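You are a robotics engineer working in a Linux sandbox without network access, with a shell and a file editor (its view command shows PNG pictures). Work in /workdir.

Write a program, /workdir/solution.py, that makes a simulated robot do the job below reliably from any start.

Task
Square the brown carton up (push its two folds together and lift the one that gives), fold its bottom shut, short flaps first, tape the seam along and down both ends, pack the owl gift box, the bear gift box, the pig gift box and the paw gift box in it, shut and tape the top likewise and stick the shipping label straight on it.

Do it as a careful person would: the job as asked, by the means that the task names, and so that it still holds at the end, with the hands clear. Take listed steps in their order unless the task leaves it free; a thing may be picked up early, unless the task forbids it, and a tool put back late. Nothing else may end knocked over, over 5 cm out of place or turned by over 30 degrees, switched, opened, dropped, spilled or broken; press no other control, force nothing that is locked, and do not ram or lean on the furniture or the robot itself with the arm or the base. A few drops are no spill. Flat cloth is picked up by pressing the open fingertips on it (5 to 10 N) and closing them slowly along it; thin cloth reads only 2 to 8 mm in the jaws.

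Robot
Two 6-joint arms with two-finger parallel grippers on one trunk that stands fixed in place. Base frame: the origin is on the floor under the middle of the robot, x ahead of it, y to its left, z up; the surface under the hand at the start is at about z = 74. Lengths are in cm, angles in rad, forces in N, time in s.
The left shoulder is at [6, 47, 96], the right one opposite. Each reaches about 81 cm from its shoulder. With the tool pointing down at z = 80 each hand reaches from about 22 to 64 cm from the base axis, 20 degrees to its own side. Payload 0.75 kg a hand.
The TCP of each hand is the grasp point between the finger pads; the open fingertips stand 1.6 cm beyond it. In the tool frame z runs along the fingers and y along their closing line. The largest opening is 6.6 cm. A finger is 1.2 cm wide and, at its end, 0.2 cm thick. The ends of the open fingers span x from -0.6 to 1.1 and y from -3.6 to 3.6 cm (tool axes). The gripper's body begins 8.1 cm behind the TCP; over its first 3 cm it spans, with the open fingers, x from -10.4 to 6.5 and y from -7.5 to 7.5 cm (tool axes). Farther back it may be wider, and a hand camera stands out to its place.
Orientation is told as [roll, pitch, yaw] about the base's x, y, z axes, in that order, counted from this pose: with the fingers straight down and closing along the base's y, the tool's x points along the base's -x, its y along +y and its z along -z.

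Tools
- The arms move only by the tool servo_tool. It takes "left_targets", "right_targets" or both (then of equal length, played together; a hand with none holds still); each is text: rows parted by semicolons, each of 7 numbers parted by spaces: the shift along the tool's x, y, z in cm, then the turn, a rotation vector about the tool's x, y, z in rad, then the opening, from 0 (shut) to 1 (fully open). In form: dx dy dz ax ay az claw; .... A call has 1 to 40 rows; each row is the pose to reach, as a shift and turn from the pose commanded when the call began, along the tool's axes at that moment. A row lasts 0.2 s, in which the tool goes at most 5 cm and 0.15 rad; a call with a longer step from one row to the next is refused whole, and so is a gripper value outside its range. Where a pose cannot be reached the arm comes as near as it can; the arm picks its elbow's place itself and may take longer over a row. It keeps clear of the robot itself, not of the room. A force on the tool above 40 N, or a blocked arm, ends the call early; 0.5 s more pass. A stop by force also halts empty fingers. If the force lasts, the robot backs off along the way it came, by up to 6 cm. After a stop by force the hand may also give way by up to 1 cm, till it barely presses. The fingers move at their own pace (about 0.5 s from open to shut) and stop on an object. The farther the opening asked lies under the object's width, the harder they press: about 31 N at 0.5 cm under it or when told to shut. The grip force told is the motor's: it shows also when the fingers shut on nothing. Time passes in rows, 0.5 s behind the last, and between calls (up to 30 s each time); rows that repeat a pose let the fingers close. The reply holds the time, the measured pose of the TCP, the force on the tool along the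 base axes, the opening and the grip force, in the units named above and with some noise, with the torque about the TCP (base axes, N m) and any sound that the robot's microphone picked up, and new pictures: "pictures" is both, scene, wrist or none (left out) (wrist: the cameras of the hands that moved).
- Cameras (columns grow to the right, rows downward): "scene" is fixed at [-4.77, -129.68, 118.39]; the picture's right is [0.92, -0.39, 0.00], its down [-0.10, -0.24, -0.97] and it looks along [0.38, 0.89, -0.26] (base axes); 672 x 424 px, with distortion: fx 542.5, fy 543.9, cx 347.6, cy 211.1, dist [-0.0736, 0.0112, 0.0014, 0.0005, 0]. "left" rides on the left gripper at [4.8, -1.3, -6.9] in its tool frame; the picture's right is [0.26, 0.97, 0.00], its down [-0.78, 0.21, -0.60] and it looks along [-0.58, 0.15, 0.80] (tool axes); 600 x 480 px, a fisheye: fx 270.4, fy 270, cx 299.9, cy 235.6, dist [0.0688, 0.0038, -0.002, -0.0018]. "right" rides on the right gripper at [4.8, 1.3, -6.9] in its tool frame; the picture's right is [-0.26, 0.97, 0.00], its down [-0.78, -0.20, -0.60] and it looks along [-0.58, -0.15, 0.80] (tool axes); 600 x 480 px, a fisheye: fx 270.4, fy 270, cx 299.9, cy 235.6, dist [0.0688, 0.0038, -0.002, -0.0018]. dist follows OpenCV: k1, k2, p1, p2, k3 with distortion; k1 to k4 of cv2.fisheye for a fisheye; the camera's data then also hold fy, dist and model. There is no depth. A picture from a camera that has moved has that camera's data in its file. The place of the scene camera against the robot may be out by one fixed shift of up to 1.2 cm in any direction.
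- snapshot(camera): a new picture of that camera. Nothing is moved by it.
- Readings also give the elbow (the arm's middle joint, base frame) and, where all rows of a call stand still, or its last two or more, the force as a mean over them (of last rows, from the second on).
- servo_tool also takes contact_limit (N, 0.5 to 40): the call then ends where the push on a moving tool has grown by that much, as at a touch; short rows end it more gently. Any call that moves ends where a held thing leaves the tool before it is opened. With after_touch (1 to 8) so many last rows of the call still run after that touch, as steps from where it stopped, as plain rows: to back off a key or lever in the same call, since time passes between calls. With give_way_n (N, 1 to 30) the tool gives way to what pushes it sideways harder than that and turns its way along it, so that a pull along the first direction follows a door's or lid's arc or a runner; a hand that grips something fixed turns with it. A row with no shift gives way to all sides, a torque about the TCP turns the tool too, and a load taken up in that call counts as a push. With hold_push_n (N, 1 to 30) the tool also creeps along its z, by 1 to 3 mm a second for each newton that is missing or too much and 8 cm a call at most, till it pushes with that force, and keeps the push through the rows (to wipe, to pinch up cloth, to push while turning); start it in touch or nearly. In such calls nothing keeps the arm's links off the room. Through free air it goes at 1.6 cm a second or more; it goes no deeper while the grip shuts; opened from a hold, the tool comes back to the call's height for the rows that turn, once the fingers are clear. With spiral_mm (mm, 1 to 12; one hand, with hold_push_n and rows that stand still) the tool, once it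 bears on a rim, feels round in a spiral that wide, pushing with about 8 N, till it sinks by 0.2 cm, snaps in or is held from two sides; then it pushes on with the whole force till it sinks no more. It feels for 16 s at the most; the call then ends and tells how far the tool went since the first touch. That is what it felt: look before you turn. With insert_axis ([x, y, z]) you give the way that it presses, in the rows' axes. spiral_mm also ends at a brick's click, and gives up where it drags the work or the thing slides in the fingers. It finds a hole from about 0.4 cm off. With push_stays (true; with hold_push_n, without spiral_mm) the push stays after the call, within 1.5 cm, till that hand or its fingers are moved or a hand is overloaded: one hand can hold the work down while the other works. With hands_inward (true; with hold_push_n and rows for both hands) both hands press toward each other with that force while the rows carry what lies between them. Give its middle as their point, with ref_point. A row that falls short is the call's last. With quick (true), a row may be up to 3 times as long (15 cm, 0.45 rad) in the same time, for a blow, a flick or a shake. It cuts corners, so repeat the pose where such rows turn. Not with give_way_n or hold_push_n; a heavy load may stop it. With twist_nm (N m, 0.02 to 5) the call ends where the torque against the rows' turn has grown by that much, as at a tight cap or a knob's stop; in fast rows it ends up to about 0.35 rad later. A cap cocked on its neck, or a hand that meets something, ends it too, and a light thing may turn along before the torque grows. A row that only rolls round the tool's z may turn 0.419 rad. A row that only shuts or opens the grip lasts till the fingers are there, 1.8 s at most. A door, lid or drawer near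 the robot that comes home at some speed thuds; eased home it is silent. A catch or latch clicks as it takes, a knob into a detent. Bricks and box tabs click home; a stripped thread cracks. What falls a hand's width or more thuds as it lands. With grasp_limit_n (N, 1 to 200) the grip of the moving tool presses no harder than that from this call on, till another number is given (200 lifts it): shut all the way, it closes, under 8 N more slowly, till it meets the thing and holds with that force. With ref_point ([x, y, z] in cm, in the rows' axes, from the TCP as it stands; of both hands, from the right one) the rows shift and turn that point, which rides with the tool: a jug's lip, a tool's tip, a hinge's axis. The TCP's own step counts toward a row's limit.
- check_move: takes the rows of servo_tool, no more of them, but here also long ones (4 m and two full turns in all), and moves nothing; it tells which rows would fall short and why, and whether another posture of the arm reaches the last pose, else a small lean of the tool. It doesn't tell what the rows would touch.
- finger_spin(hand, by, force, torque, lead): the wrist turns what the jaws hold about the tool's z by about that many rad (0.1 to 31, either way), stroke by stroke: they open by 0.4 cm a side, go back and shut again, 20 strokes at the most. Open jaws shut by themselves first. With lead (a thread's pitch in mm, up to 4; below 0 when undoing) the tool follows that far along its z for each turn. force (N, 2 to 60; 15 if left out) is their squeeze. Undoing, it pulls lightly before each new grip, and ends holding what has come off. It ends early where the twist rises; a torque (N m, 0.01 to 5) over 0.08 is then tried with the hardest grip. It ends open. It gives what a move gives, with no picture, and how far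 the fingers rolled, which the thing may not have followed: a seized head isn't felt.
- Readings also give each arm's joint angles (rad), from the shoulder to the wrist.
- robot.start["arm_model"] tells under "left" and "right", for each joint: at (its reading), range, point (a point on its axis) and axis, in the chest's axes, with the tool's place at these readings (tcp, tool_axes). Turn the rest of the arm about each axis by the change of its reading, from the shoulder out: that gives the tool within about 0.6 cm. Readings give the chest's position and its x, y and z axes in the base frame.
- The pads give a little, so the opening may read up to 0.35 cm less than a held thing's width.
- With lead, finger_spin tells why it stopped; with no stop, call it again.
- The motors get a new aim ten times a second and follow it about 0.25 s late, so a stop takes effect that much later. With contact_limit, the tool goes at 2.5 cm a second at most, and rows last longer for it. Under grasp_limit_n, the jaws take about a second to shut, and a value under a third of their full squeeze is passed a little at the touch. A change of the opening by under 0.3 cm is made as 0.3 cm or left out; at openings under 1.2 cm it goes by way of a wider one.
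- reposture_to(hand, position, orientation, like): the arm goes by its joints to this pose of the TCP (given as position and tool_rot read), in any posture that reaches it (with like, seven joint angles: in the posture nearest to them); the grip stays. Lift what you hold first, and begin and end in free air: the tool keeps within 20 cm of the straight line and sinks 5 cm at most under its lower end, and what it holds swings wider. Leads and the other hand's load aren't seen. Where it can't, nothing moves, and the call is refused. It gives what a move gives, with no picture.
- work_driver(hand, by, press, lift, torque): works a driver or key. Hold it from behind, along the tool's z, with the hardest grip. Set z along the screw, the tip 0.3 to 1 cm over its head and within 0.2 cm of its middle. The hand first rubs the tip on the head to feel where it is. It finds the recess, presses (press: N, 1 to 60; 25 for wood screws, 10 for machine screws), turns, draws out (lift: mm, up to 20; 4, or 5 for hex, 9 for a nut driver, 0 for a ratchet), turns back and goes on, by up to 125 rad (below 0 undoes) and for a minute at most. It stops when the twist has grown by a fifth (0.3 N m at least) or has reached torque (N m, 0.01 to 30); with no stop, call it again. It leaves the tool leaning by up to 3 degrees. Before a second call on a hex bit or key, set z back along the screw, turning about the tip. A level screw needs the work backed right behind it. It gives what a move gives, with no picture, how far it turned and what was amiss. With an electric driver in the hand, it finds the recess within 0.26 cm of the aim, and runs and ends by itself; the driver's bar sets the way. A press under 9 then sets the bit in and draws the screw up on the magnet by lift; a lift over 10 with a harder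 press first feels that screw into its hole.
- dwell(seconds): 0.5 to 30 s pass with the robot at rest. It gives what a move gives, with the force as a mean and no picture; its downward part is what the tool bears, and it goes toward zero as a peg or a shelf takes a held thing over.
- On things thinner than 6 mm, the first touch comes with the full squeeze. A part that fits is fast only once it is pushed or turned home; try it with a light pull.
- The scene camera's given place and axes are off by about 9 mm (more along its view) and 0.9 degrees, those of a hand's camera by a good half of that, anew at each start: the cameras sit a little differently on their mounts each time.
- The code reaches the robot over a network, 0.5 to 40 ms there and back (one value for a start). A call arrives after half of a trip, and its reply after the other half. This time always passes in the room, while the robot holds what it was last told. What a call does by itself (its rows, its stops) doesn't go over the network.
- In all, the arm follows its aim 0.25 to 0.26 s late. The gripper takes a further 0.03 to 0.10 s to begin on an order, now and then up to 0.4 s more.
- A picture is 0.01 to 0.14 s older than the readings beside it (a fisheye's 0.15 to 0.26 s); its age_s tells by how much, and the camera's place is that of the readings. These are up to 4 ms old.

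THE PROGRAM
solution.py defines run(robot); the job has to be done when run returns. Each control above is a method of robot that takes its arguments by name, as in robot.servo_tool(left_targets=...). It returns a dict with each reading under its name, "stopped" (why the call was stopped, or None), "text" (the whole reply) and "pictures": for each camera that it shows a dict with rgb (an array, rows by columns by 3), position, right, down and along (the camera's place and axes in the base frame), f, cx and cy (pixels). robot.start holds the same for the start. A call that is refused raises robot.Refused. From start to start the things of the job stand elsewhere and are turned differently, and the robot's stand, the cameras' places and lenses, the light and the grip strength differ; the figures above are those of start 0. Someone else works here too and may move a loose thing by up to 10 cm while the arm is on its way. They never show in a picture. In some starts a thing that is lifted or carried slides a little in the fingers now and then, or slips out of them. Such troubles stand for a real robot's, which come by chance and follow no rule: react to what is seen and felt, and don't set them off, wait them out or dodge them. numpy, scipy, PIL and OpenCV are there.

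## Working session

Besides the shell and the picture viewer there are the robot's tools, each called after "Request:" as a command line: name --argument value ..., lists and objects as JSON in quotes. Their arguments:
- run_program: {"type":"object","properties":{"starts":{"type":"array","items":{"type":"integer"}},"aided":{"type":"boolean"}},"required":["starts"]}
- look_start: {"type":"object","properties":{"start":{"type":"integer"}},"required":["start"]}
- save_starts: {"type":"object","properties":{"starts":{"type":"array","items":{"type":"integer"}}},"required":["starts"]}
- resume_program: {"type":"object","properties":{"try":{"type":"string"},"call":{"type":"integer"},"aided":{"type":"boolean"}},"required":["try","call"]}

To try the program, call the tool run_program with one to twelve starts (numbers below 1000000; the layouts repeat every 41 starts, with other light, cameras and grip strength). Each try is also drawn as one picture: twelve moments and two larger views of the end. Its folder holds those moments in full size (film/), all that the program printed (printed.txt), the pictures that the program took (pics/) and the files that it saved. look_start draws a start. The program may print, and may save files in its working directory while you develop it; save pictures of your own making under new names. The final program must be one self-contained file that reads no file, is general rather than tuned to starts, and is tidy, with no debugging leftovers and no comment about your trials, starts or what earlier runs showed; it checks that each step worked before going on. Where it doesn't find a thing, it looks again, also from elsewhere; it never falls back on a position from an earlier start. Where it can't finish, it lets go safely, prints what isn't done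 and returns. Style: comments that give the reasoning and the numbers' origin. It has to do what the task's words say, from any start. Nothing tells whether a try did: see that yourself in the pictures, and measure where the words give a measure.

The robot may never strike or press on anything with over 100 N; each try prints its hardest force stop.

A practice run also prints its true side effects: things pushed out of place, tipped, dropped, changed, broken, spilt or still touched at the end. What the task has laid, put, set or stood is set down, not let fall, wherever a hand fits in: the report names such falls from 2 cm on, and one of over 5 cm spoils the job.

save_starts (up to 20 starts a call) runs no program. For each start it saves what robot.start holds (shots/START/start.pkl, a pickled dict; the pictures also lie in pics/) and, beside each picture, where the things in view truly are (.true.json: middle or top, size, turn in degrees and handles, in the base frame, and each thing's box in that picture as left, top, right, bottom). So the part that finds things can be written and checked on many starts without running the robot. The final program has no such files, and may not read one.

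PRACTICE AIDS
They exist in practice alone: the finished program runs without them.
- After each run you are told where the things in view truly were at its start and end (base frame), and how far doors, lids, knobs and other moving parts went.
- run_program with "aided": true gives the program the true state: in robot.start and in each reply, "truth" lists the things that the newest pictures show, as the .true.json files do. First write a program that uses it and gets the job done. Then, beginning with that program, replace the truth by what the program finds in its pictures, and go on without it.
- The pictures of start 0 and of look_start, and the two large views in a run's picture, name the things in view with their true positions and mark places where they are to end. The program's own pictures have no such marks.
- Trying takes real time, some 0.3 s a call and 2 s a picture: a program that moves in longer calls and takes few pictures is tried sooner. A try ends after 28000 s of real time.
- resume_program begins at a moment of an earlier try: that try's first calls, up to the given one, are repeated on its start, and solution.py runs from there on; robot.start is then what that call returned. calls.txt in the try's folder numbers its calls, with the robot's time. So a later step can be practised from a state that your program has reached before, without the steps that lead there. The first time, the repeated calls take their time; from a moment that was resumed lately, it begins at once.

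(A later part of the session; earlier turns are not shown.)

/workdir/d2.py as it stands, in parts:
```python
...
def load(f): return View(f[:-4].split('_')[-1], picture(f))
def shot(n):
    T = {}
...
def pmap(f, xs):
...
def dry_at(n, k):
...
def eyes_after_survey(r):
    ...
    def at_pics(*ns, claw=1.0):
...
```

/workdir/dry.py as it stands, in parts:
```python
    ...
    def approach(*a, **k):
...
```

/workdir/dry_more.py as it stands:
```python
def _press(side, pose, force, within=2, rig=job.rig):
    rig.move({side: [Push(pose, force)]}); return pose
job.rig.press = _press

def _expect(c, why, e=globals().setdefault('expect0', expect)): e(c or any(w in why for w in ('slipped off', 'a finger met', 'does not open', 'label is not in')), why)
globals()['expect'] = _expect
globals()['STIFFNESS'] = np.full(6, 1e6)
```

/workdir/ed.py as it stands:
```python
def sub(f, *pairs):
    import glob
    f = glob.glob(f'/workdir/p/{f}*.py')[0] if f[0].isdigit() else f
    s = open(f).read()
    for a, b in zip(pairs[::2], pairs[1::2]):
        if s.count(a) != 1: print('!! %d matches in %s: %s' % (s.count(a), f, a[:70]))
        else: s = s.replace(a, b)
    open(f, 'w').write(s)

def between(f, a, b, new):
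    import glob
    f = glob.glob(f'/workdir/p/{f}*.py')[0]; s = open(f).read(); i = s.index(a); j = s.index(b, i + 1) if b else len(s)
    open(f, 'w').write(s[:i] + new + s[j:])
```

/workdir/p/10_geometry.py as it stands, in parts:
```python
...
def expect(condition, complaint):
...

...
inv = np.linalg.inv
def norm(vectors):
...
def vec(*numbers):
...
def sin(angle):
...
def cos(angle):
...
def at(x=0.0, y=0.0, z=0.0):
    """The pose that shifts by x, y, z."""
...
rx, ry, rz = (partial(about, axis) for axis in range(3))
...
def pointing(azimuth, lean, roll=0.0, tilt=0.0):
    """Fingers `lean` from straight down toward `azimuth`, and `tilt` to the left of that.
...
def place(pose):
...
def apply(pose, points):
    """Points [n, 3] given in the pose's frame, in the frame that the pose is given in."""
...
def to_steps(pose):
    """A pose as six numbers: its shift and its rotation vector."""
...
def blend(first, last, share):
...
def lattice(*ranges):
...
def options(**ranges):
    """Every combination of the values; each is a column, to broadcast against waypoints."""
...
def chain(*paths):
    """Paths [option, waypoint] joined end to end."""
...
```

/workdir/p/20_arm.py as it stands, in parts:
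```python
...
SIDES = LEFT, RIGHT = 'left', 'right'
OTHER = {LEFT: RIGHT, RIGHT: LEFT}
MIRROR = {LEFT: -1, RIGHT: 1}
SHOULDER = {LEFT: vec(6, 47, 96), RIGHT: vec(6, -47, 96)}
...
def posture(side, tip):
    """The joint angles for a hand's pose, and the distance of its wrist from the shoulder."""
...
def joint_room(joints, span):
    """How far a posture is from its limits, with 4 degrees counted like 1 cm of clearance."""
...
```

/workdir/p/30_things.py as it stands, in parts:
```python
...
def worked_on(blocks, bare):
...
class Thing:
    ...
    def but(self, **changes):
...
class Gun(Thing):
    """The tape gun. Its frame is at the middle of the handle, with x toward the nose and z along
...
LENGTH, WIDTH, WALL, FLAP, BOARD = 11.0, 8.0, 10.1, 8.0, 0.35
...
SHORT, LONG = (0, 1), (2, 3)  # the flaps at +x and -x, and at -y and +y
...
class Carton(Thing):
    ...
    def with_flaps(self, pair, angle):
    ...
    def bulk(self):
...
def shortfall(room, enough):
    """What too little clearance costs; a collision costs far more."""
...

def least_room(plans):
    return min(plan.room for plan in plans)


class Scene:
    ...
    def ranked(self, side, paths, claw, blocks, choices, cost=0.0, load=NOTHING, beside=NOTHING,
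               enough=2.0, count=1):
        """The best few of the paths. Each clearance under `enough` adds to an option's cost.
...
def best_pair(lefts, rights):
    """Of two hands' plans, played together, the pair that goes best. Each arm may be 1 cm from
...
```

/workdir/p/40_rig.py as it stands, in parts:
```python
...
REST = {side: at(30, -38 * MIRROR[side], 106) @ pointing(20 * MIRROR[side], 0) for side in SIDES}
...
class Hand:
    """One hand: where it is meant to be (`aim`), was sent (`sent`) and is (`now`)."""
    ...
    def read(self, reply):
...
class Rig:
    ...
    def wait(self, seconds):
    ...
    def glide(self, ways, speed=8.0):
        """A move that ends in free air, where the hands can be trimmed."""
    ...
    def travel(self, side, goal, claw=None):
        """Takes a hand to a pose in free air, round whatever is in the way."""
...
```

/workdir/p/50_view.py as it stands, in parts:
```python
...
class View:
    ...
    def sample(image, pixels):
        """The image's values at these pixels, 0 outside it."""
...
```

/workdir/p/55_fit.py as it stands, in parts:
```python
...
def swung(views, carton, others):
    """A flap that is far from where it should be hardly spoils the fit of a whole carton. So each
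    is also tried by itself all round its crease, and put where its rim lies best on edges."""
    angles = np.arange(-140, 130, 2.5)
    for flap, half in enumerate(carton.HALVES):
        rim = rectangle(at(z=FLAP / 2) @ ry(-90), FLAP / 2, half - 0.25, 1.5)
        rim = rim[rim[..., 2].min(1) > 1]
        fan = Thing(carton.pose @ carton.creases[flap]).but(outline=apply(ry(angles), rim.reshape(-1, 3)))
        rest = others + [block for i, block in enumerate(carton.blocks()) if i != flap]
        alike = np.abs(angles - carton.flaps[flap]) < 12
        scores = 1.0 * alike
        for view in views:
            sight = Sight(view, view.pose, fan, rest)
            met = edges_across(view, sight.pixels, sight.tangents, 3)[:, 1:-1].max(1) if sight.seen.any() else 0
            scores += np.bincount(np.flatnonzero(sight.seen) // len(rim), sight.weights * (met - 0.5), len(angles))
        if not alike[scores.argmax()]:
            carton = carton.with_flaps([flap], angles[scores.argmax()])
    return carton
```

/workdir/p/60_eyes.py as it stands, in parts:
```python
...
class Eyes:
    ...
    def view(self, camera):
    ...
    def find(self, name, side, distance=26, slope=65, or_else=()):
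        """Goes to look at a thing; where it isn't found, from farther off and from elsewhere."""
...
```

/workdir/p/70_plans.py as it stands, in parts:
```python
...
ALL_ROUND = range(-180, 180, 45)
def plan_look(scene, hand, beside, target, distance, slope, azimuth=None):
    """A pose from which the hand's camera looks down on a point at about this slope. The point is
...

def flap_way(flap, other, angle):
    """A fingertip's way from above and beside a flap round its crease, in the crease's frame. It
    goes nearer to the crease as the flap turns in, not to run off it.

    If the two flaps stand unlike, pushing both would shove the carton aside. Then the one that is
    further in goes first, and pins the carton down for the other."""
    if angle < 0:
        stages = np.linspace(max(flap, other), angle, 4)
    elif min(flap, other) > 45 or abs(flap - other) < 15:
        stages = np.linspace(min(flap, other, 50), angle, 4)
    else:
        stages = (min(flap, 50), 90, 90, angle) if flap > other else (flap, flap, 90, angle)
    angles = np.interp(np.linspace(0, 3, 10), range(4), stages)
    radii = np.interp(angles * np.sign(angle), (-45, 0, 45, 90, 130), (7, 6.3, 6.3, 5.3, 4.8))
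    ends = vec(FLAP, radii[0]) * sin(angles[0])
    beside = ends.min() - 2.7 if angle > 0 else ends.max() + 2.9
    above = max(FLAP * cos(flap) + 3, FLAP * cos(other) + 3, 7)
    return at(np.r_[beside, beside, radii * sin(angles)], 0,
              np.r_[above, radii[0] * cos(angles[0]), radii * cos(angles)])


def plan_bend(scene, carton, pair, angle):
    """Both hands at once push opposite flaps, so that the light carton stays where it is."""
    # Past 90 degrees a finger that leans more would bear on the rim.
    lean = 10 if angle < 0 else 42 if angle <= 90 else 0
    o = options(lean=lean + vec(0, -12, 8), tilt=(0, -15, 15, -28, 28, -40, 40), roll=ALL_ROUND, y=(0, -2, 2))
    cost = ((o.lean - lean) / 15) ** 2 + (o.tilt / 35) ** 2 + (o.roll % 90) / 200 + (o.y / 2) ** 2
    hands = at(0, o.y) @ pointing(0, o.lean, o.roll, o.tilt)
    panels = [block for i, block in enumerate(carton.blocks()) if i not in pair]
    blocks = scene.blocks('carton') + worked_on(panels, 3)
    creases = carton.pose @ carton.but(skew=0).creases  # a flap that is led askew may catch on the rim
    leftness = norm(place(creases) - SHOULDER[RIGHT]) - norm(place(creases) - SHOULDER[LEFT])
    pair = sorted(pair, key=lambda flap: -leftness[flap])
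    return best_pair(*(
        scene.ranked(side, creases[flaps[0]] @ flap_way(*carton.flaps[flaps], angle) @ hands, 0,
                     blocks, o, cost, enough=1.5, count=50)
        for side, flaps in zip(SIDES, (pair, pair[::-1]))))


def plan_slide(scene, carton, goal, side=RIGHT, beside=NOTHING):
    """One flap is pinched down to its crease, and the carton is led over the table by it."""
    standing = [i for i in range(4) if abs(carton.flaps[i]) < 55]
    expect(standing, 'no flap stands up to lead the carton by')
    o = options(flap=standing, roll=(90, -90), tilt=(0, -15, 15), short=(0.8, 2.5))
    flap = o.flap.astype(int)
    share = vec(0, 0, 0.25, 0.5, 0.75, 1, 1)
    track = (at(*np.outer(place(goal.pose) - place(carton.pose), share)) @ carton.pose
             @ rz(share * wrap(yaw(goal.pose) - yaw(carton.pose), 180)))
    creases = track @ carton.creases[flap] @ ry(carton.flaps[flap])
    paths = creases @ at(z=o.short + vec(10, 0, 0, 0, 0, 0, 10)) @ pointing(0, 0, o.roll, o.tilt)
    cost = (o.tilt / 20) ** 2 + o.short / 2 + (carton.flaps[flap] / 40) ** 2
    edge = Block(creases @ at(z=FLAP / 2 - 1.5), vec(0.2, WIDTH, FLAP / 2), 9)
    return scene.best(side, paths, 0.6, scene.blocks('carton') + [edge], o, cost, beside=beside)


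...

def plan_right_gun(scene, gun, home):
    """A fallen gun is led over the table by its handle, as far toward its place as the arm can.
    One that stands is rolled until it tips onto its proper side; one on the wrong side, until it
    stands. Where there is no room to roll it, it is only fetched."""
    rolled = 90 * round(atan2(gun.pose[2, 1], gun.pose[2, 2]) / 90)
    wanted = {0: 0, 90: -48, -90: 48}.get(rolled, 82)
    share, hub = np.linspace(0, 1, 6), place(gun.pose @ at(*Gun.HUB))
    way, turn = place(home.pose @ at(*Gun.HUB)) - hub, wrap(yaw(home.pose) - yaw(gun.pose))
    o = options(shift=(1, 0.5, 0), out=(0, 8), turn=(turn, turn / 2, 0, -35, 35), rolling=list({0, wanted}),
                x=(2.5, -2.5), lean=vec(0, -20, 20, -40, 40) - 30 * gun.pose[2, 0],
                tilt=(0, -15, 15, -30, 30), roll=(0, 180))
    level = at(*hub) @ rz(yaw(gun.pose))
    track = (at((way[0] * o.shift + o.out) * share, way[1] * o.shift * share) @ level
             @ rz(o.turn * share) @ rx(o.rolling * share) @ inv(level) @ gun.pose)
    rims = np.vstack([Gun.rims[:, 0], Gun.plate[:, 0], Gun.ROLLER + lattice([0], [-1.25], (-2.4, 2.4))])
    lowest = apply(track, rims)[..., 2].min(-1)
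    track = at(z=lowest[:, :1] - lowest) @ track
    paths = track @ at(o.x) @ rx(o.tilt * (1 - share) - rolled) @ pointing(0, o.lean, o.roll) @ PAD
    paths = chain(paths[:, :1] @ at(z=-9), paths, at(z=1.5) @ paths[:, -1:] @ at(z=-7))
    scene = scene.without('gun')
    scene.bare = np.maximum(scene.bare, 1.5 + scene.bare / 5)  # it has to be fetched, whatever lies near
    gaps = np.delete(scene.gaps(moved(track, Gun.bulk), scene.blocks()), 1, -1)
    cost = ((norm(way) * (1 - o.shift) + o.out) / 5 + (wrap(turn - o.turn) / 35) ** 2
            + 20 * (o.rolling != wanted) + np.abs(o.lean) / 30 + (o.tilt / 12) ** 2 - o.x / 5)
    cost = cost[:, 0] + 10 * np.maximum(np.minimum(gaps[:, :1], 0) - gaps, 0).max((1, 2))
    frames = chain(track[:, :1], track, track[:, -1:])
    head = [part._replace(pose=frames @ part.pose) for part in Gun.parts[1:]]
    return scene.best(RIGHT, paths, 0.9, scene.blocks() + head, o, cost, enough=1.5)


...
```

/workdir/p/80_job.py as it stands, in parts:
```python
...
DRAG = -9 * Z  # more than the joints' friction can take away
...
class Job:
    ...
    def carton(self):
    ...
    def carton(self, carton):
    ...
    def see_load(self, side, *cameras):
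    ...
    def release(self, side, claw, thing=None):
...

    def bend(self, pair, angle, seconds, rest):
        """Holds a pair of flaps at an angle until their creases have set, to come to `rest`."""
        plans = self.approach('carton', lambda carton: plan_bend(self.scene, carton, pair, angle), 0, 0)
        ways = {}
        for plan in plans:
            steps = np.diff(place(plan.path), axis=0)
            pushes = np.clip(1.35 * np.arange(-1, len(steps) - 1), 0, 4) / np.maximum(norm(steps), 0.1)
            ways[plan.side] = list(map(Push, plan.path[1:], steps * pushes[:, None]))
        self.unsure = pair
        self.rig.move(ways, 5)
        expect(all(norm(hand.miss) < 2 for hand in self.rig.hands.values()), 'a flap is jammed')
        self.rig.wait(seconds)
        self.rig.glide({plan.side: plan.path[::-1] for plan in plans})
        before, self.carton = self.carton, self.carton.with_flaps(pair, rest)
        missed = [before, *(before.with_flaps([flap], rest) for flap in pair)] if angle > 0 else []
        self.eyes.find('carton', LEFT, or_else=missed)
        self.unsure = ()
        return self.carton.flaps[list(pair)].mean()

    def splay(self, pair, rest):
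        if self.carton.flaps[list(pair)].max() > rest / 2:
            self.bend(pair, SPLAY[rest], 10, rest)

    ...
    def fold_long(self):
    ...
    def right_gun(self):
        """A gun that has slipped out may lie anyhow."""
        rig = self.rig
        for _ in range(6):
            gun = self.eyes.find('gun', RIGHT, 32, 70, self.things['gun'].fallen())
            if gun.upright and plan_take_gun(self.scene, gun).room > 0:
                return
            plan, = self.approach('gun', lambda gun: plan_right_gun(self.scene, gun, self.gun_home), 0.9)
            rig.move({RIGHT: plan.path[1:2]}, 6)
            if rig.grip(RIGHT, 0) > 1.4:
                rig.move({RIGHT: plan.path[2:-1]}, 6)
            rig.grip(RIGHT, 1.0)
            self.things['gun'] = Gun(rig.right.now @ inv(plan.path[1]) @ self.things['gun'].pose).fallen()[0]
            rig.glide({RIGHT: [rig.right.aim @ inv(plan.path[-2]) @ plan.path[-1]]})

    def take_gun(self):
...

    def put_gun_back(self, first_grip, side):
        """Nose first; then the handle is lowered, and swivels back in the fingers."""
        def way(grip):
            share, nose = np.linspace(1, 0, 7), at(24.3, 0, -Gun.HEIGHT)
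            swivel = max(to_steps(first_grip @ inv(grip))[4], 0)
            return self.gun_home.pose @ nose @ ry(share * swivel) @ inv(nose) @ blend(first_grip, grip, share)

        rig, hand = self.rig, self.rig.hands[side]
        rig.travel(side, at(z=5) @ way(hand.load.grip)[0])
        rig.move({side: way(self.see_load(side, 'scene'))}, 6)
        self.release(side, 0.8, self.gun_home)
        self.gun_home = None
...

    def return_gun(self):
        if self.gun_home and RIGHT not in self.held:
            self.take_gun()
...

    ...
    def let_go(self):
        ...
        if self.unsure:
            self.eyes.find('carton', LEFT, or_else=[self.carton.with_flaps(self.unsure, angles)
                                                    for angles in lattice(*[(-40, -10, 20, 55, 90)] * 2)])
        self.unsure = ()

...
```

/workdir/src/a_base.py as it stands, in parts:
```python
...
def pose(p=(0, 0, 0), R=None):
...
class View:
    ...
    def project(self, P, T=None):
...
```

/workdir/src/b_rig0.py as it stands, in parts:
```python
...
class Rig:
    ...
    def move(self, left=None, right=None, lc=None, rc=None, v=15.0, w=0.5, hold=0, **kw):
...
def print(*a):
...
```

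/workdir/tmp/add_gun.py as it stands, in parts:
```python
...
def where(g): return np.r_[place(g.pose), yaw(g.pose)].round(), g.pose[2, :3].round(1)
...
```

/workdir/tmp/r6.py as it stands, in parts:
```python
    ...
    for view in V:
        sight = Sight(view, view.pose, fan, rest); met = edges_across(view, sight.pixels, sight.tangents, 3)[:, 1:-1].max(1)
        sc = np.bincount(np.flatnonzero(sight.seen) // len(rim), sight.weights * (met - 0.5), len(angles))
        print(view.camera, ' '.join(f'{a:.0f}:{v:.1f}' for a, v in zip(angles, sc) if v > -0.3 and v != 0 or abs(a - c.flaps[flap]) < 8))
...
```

View /workdir/tmp/a.png

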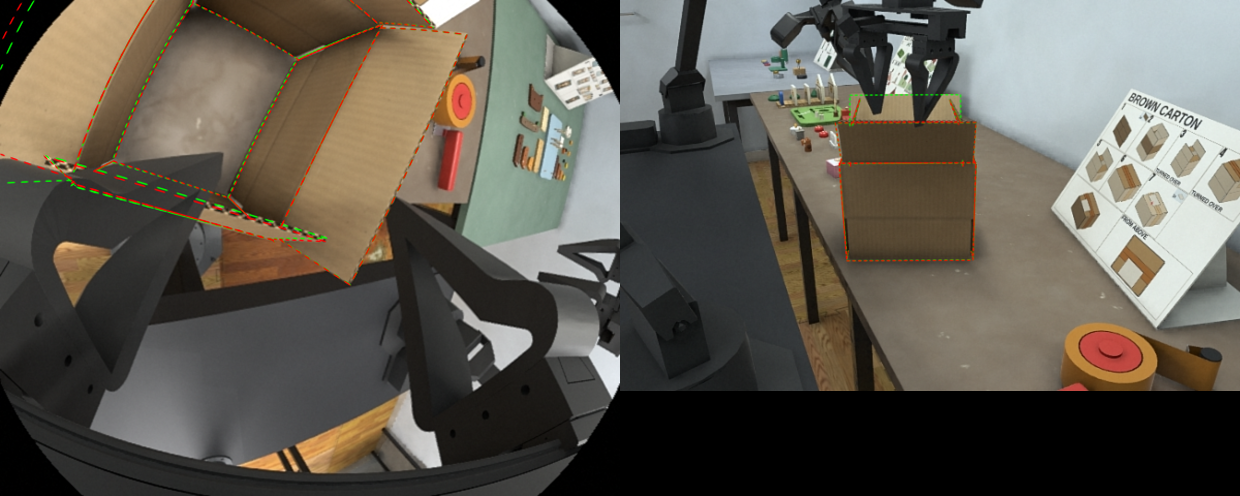

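```bash
cd /workdir && cat > tmp/e.py <<'EOF'
from ed import *
sub('55', '''    is also tried by itself all round its crease, and put where its rim lies best on edges."""
    angles = np.arange(-140, 130, 2.5)
    for flap, half in enumerate(carton.HALVES):
''', '''    is also tried by itself all round its crease, and put where clearly more of its rim is on edges."""
    for flap, half in enumerate(carton.HALVES):
        angles = np.arange(-100, 91 if flap in LONG else 106, 2.5)
''', "scores = 1.0 * alike", "scores = 2.0 * alike",
"sight.tangents, 3)[:, 1:-1]", "sight.tangents, 4)[:, 1:-1]", "(met - 0.5)", "(met - 0.45)")
between('70', "def flap_way(", "def plan_slide(", '''def flap_way(flap, other, angle):
    """A fingertip's way from above and beside a flap round its crease, in the crease's frame. It
    goes nearer to the crease as the flap turns in, not to run off it.

    Long flaps, and short ones that stand unlike, would shove the carton aside rather than both
    give. So the one that is further in goes first, while the other fingertip braces the carton
    near its crease; then the first pins the carton down."""
    levers = np.ones(4)
    if angle < 0:
        stages = np.linspace(max(flap, other), angle, 5)
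    elif angle > 90 and (min(flap, other) > 45 or abs(flap - other) < 15):
        stages = np.linspace(min(flap, other, 50), angle, 5)
    elif flap > other:
        stages = min(flap, 50), np.clip(flap, 0, 50), 90, 90, angle
    else:
        stages, levers = (min(flap, 50), *[np.clip(flap, -10, 50)] * 2, 90, angle), (1, 0.4, 0.4, 1)
    times = np.linspace(0, 4, 17)
    angles = np.interp(times, range(5), stages)
    radii = (np.interp(angles * np.sign(angle), (-45, 0, 45, 90, 130), (7, 6.3, 6.3, 5.3, 4.8))
             * np.interp(times, (0, 1, 2, 2.25), levers))
    ends = vec(FLAP, radii[0]) * sin(angles[0])
    beside = ends.min() - 2.7 if angle > 0 else ends.max() + 2.9
    above = max(FLAP * cos(flap) + 3, FLAP * cos(other) + 3, 7)
    return at(np.r_[beside, beside, radii * sin(angles)], 0,
              np.r_[above, radii[0] * cos(angles[0]), radii * cos(angles)])


def plan_bend(scene, carton, pair, angle):
    """The hands push opposite flaps along one line, so that the light carton stays where it is.
    Short flaps jam if it is out of square; they are pushed so much off that line as squares it."""
    # Past 90 degrees a finger that leans more would bear on the rim.
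    lean = 10 if angle < 0 else 42 if angle <= 90 else 0
    o = options(lean=lean + vec(0, -12, 8), tilt=(0, -15, 15, -28, 28, -40, 40), roll=ALL_ROUND)
    cost = ((o.lean - lean) / 15) ** 2 + (o.tilt / 35) ** 2 + (o.roll % 90) / 200
    hands = at(0, np.clip(carton.skew / 3, -1.5, 1.5) * (angle > 90)) @ pointing(0, o.lean, o.roll, o.tilt)
    panels = [block for i, block in enumerate(carton.blocks()) if i not in pair]
    blocks = scene.blocks('carton') + worked_on(panels, 3)
    creases = carton.pose @ carton.but(skew=0).creases  # a flap that is led askew may catch on the rim
    leftness = norm(place(creases) - SHOULDER[RIGHT]) - norm(place(creases) - SHOULDER[LEFT])
    pair = sorted(pair, key=lambda flap: -leftness[flap])

    def plans(aside):
        return best_pair(*(
            scene.ranked(side, creases[flaps[0]] @ at(0, aside * MIRROR[side]) @ flap_way(*carton.flaps[flaps], angle)
                         @ hands, 0, blocks, o, cost + aside ** 2 / 6, enough=1.5, count=30)
            for side, flaps in zip(SIDES, (pair, pair[::-1]))))

    best = plans(0)
    for aside in (2, -2):
        if total_cost(best) > aside ** 2 / 3 + 0.5:
            best = min(best, plans(aside), key=total_cost)
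    return best


''')
sub('30', '''def least_room(plans):''', '''def total_cost(plans):
    return sum(plan.cost for plan in plans)


def least_room(plans):''')
sub('70', '''def plan_right_gun(''', '''def plan_put_gun(home, first_grip, grip):
    """Nose first; then the handle is lowered, and swivels back in the fingers. The gun is turned a
    little if the wrist would come too near straight on that way. Returns its pose and the hand's."""
    turns, share, nose = np.arange(-12, 13, 2), np.linspace(1, 0, 7), at(24.3, 0, -Gun.HEIGHT)
    swivel = max(to_steps(first_grip @ inv(grip))[4], 0)
    spots = home.pose @ at(4.85) @ rz(turns) @ at(-4.85)
    paths = spots[:, None] @ nose @ ry(share * swivel) @ inv(nose) @ blend(first_grip, grip, share)
    paths = chain(at(z=5) @ paths[:, :1], paths)
    best = np.argmin(shortfall(joint_room(*posture(RIGHT, paths)).min(1), 1.5) + (turns / 12) ** 2)
    return spots[best], paths[best]


def plan_right_gun(''')
between('80', "    def put_gun_back(", "    def return_gun(", '''    def put_gun_back(self, first_grip, side):
        rig, hand = self.rig, self.rig.hands[side]
        rig.travel(side, plan_put_gun(self.gun_home, first_grip, hand.load.grip)[1][0])
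        spot, path = plan_put_gun(self.gun_home, first_grip, self.see_load(side, 'scene'))
        rig.travel(side, path[0])
        rig.move({side: path[1:]}, 6)
        self.release(side, 0.8, Gun(spot))
        self.gun_home = None
        rig.glide({side: [at(z=13) @ hand.aim]})

''')
between('80', "    def bend(", "    def splay(", '''    def bend(self, pair, angle, seconds, rest):
        """Holds a pair of flaps at an angle until their creases have set, to come to `rest`. A flap
        takes about 4 N. A hand that waits pushes back, or presses down if its flap is shut."""
        plans = self.approach('carton', lambda carton: plan_bend(self.scene, carton, pair, angle), 0, 0)
        tips = place(np.array([plan.path for plan in plans]))
        steps = np.diff(tips, axis=1)
        pushes = steps * (np.clip(np.arange(steps.shape[1]) - 1, 0, 4) / np.maximum(norm(steps), 0.1))[..., None]
        waits, shut = norm(steps)[..., None] < 0.01, tips[:, 1:, 2:] < self.carton.pose[2, 3] + 0.7
        pushes = np.where(waits, np.where(shut, DRAG, pushes[::-1] * (-1, -1, 0)), pushes)
        self.unsure = pair
        self.rig.move({plan.side: list(map(Push, plan.path[1:], push)) for plan, push in zip(plans, pushes)}, 5)
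        expect(all(norm(hand.miss) < 2 for hand in self.rig.hands.values()), 'a flap is jammed')
        self.rig.wait(seconds)
        self.rig.glide({plan.side: plan.path[::-1] for plan in plans})
        self.carton = self.carton.with_flaps(pair, rest)
        self.eyes.find('carton', LEFT, 30)
        self.unsure = ()
        return self.carton.flaps[list(pair)].mean()

''')
sub('80', '''            self.eyes.find('carton', LEFT, or_else=[self.carton.with_flaps(self.unsure, angles)
                                                    for angles in lattice(*[(-40, -10, 20, 55, 90)] * 2)])
''', '''            self.eyes.find('carton', LEFT, 30, or_else=[self.carton.with_flaps(self.unsure, angles)
                                                        for angles in lattice(*[(-20, 20, 55)] * 2)])
''', '''        rig = self.rig
        self.take_gun()
        holds =''', '''        rig = self.rig
        if self.carton.flaps[list(LONG)].min() < 30:
            self.fold_long()
        self.take_gun()
        holds =''')
EOF
PYTHONPATH=. python3 tmp/e.py; export OMP_NUM_THREADS=1 OPENBLAS_NUM_THREADS=1; python3 tmp/r5.py; sed -n '/^def plan_look/,/^def plan_tour/p' p/70*; cat dry.py
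```

```text
(108, 101) (244, 245) [  0.   0. -29. -20.]:  0.1[0, -1, 0, 1] 0.1[1, -3, 0, 1] 0.1[3, -1, 0, 1] 0.1[3, -1, 1, 0] 0.1[1, -2, 1, -1] 1.2s
(108, 101) (284, 285) [ 90.  94. -25. -21.]:  0.1[-1, 2, 0, 1] 0.1[-3, 1, 81, 0] 0.1[-1, 2, 0, 0] 0.1[-1, 2, 0, 0] 0.1[-4, 1, 81, -1] 2.3s
(108, 101) (306, 307) [ 90.  92.  50. -88.]:  0.2[2, 2, 4, 0] 0.2[2, 1, 4, 0] 0.2[2, 0, 4, 0] 0.2[2, 1, 4, 0] 0.2[1, 1, 5, 0] 2.4s
(108, 75) (330, 331) [ 90.  93.  18. -12.]:  0.2[-2, 0, 1, 0] 0.2[-2, 0, 1, -1] 0.2[-11, 0, 0, -60] 0.2[-2, -1, 1, 0] 0.2[-4, 0, 0, -59] 2.4s
(108, 75) (364, 365) [90. 93. 50. -7.]:  0.2[0, 3, -5, 0] 0.3[-5, 1, -5, 1] 0.3[-5, 1, -4, 1] 0.3[-102, 1, -5, 1] 0.2[0, 1, -5, 0] 1.2s
(108, 111) (304, 305) [ 29.  33. -27. -17.]:  0.0[0, 0, -1, 0] 0.1[0, -1, 0, -1] 0.1[0, -1, 0, -1] 0.1[0, 1, 1, -1] 0.0[0, -1, 0, -2] 2.2s
(106, 68) (276, 277) [ 19.  20. -26. -21.]:  0.1[2, 0, 2, 0] 0.2[3, 0, 78, 1] 0.2[0, 1, -1, 0] 0.2[0, 66, 5, 1] 0.3[4, -1, 74, 1] 1.2s
(108, 101) (294, 295, 296) [ 92.  93. -26. -19.]:  0.1[8, 0, 0, 0] 0.1[8, 0, 0, 1] 0.1[14, 1, 0, 1] 0.1[1, 0, 0, 1] 0.2[1, 0, 0, 0] 1.8s
def plan_look(scene, hand, beside, target, distance, slope, azimuth=None):
    """A pose from which the hand's camera looks down on a point at about this slope. The point is
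    put some 20 degrees from the fingers' line, where the open fingers hide nothing."""
    o = options(azimuth=range(-180, 180, 20), slope=slope - vec(0, 10, 20, 30, -10),
                roll=range(-180, 180, 30), off=(8, 20, 32), far=(1, 0.85, 1.2))
    paths = (at(*target) @ rz(o.azimuth) @ ry(o.slope) @ rx(o.roll) @ at(-distance * o.far)
             @ ry(o.off - 90) @ DOWN @ at(*-CAMERA[hand.side]))
    cost = ((o.slope - slope) / 15) ** 2 + ((o.off - 20) / 20) ** 2 + (4 * (o.far - 1)) ** 2
    cost += norm(posture(hand.side, paths)[0] - posture(hand.side, hand.aim)[0]) / 300
    if azimuth is not None:
        cost += (wrap(o.azimuth - azimuth) / 25) ** 2
    return scene.best(hand.side, paths, 1, scene.blocks(), o, cost, hand.load.bulk, beside, 3.5)


def plan_tour(scene, side, beside, random):
"""dry.py START: the job on an ideal robot with ideal eyes"""
exec(open('/workdir/d2.py').read())
import traceback
def one(n):
    S, sc = start_scene(n); sc.things['gun'] = Gun(at(42, -52, 76.9) @ rz(8)) if n in (21, 24, 33) else sc.things['gun']; out = []
    class Fake:
        Refused = KeyError; start = S; t = 0
        T = {s: Hand(s, S).now @ inv(TIP) for s in SIDES}; c = dict.fromkeys(SIDES, 1.)
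        def reply(s, stopped=None):
            r = dict(stopped=stopped)
            for a in SIDES: r.update({a + '_position': place(s.T[a]), a + '_tool_rot': Rotation.from_matrix((s.T[a] @ DOWN)[:3, :3]).as_euler('xyz'), a + '_width': s.c[a] * 6.6})
            f = sys._getframe()
            while f:
                w = {'take_gift': 5.1, 'pinch': .25, 'take_gun': 2, 'take_label': .04}.get(f.f_code.co_name); f = f.f_back
                if w: s.w = w
            for a in SIDES: r[a + '_width'] = r[a + '_width'] or getattr(s, 'w', 0)
            return r
        def dwell(s, seconds): s.t += seconds; return s.reply()
        def servo_tool(s, **kw):
            for a in SIDES:
                if a + '_targets' not in kw: continue
                rows = np.array([r.split() for r in kw[a + '_targets'].split(';')], float); T0 = s.T[a]
                for r in rows:
                    T = T0 @ from_steps(np.r_[r[:3], np.degrees(r[3:6])]); assert near(T, s.T[a], 5, 8.59), apart(T, s.T[a])
                    dq = np.abs(posture(a, T @ TIP)[0] - posture(a, s.T[a] @ TIP)[0])
                    if dq.max() > 22: out.append(f'jump {a} q{dq.argmax() + 1} {dq.max():.0f}')
                    s.T[a], s.c[a] = T, r[6]
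                    if 'contact_limit' in kw and (T @ TIP)[2, 3] < TABLE: return s.reply('as much as was asked')
            s.t += .2 * len(rows) + .5; return s.reply()
    robot = Fake(); job = Job(robot)
    def survey(): job.things.update(sc.things); job.scene.edge, job.scene.bare = sc.edge, sc.bare
    job.eyes.survey = survey; job.eyes.glance = lambda *a, **k: True; job.eyes.grip_on = lambda side, *c, **k: job.rig.hands[side].load.grip; job.eyes.sees_paint = lambda *a: False; job.eyes.sees_tape = job.eyes.still_view = lambda *a: True
    exec(open('/workdir/dry_more.py').read(), globals(), locals())
    ap = job.reach
    def approach(*a, **k):
        ps = ap(*a, **k); out.extend(tell(p, 0) for p in ps if p.room < LIM and 'finger-0x16x18' not in tell(p, 0)); return ps
    job.reach = approach; t = time.time()
    for k, (title, step) in enumerate(job.steps(), 1):
        pickle.dump(dict(things={k: freeze(v) for k, v in job.things.items()}, map=(job.scene.edge, job.scene.bare), job={a: freeze(getattr(job, a)) for a in ('folding', 'taping', 'packing', 'packer', 'needed')}), open(f'/workdir/tmp/dry{n}_{k}.pkl', 'wb'))
        if k > UPTO: break
        try: step()
        except Trouble as e: out.append(f'TROUBLE {k} {e} < ' + ' '.join(f.name for f in traceback.extract_tb(e.__traceback__)[1:-1])); break
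        except Exception: out.append(traceback.format_exc()[-500:]); break
    return f'{n}{job.packer[0]}{"F" * (job.folding is not job.taping)} cpu{time.time() - t:.0f}: ' + ', '.join(dict.fromkeys(out))
UPTO = int(sys.argv[3]) if len(sys.argv) > 3 else 99
LIM = float(sys.argv[2]) if len(sys.argv) > 2 else 0
from multiprocessing import Pool
for o in Pool(2).imap(one, eval(sys.argv[1])): print(o, flush=True)
```

```bash
cd /workdir && cat > tmp/r7.py <<'EOF'
exec(open('/workdir/d2.py').read())
E = eyes_after_survey((108, 75)); V = {LEFT: E.view(E.at_pics(315)[0]), RIGHT: E.view(E.at_pics(369)[0])}
def f(a):
    side, d, sl, up = a; out = []
    for n, k in ((24, 6), (24, 7), (27, 6), (27, 7), (24, 15), (27, 16), (27, 10)):
        job = dry_at(n, k); c = job.carton; h = job.rig.hands[side]; h.aim = REST[side]; o = job.rig.hands[OTHER[side]]; o.now = REST[OTHER[side]]
        p = plan_look(job.scene, h, o.bulk(), c.middle + up * Z, d, sl)
        v = V[side]; S = shot(0)[0]; cam = p.path[0] @ inv(Hand(side, S).reading) @ View(side, S['pictures'][side]).pose
        sh = []
        for flap in LONG:
            P = apply(c.pose @ c.creases[flap] @ ry(-20), lattice([0], np.linspace(-10, 10, 11), [8]))
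            sh.append(v.sample(v.clear, v.project(P, cam)).mean())
        out.append(f'{p.choice.slope:.0f}/{d * p.choice.far:.0f} {sh[0]:.1f},{sh[1]:.1f}')
    return f'{a}: ' + ' | '.join(out)
print(*pmap(f, [(LEFT, 26, 65, 0), (LEFT, 30, 65, 0), (LEFT, 28, 60, 8), (LEFT, 34, 60, 5), (LEFT, 38, 60, 0), (RIGHT, 34, 65, 0), (RIGHT, 30, 65, 6)]), sep='\n')
EOF
python3 tmp/r7.py
```

```text
('left', 26, 65, 0): 65/26 0.8,0.4 | 65/26 0.8,0.4 | 65/26 0.5,0.0 | 65/26 0.3,0.1 | 65/26 0.8,0.5 | 65/26 0.7,0.4 | 65/26 0.9,0.7
('left', 30, 65, 0): 65/30 0.8,0.5 | 65/30 0.8,0.5 | 65/30 0.6,0.4 | 65/30 0.4,0.4 | 65/30 0.8,0.8 | 65/30 0.8,0.6 | 65/30 0.9,0.9
('left', 28, 60, 8): 60/28 1.0,1.0 | 60/28 1.0,1.0 | 60/28 0.8,1.0 | 60/28 0.6,1.0 | 60/28 1.0,1.0 | 60/28 1.0,1.0 | 60/28 0.9,0.9
('left', 34, 60, 5): 60/34 1.0,1.0 | 60/34 1.0,1.0 | 60/34 0.7,1.0 | 60/34 0.5,1.0 | 60/34 1.0,1.0 | 60/34 1.0,1.0 | 60/34 1.0,1.0
('left', 38, 60, 0): 60/38 1.0,1.0 | 60/38 1.0,1.0 | 60/38 1.0,1.0 | 60/38 0.7,1.0 | 60/38 1.0,1.0 | 60/38 0.8,1.0 | 60/38 1.0,1.0
('right', 34, 65, 0): 65/34 0.5,1.0 | 65/34 0.5,0.9 | 65/34 0.5,0.9 | 65/34 0.6,1.0 | 65/34 0.6,1.0 | 65/34 0.6,1.0 | 65/34 0.7,1.0
('right', 30, 65, 6): 65/30 0.6,0.9 | 65/30 0.6,0.9 | 65/30 0.6,0.9 | 65/30 0.7,0.8 | 65/30 0.6,0.9 | 65/30 0.7,1.0 | 65/30 0.7,1.0
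```

```bash
cd /workdir && wc -l p/* && grep -n "LEFT, 30" p/* && cat mk.py
```

```text
   147 p/10_geometry.py
   119 p/20_arm.py
   384 p/30_things.py
   269 p/40_rig.py
   136 p/50_view.py
   116 p/55_fit.py
   328 p/60_eyes.py
   608 p/70_plans.py
   568 p/80_job.py
  2675 total
p/80_job.py:299:        self.eyes.find('carton', LEFT, 30)
p/80_job.py:543:            self.eyes.find('carton', LEFT, 30, or_else=[self.carton.with_flaps(self.unsure, angles)
"""mk.py [final] | mk.py [from=RUN:STEP] [last=K] [rescue=1] [quiet=1] [add=file]"""
import sys, glob, pickle, zlib, py_compile
A = dict(a.split('=') if '=' in a else (a, 1) for a in sys.argv[1:])
s = ''.join(open(f).read() for f in sorted(glob.glob('/workdir/p/[1-8]*.py')))
if 'final' not in A:
    res, first = None, 0
    if 'from' in A:
        r, first = A['from'].split(':'); d = glob.glob('/workdir/runs/' + (r.replace('.', '_start') if '.' in r else r + '*'))[0]; S = pickle.load(open(d + '/log.pkl', 'rb'))['states'][int(first)]
        res = zlib.compress(pickle.dumps(S)); print('resume', d.split('/')[-1], 'call', S['call'])
    s += ''.join(open('/workdir/' + f).read() for f in ['truth.py', 'dev_log.py', 'dev_job.py'] + ([A['add']] if 'add' in A else []))
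    s += f"\nRESUME = {res!r}\nFIRST, LAST, RESCUE, QUIET = {first}, {A.get('last', 99)}, {A.get('rescue', 0)}, {A.get('quiet', 0)}\n"
open('/workdir/solution.py', 'w').write(s); py_compile.compile('/workdir/solution.py', doraise=True)
```

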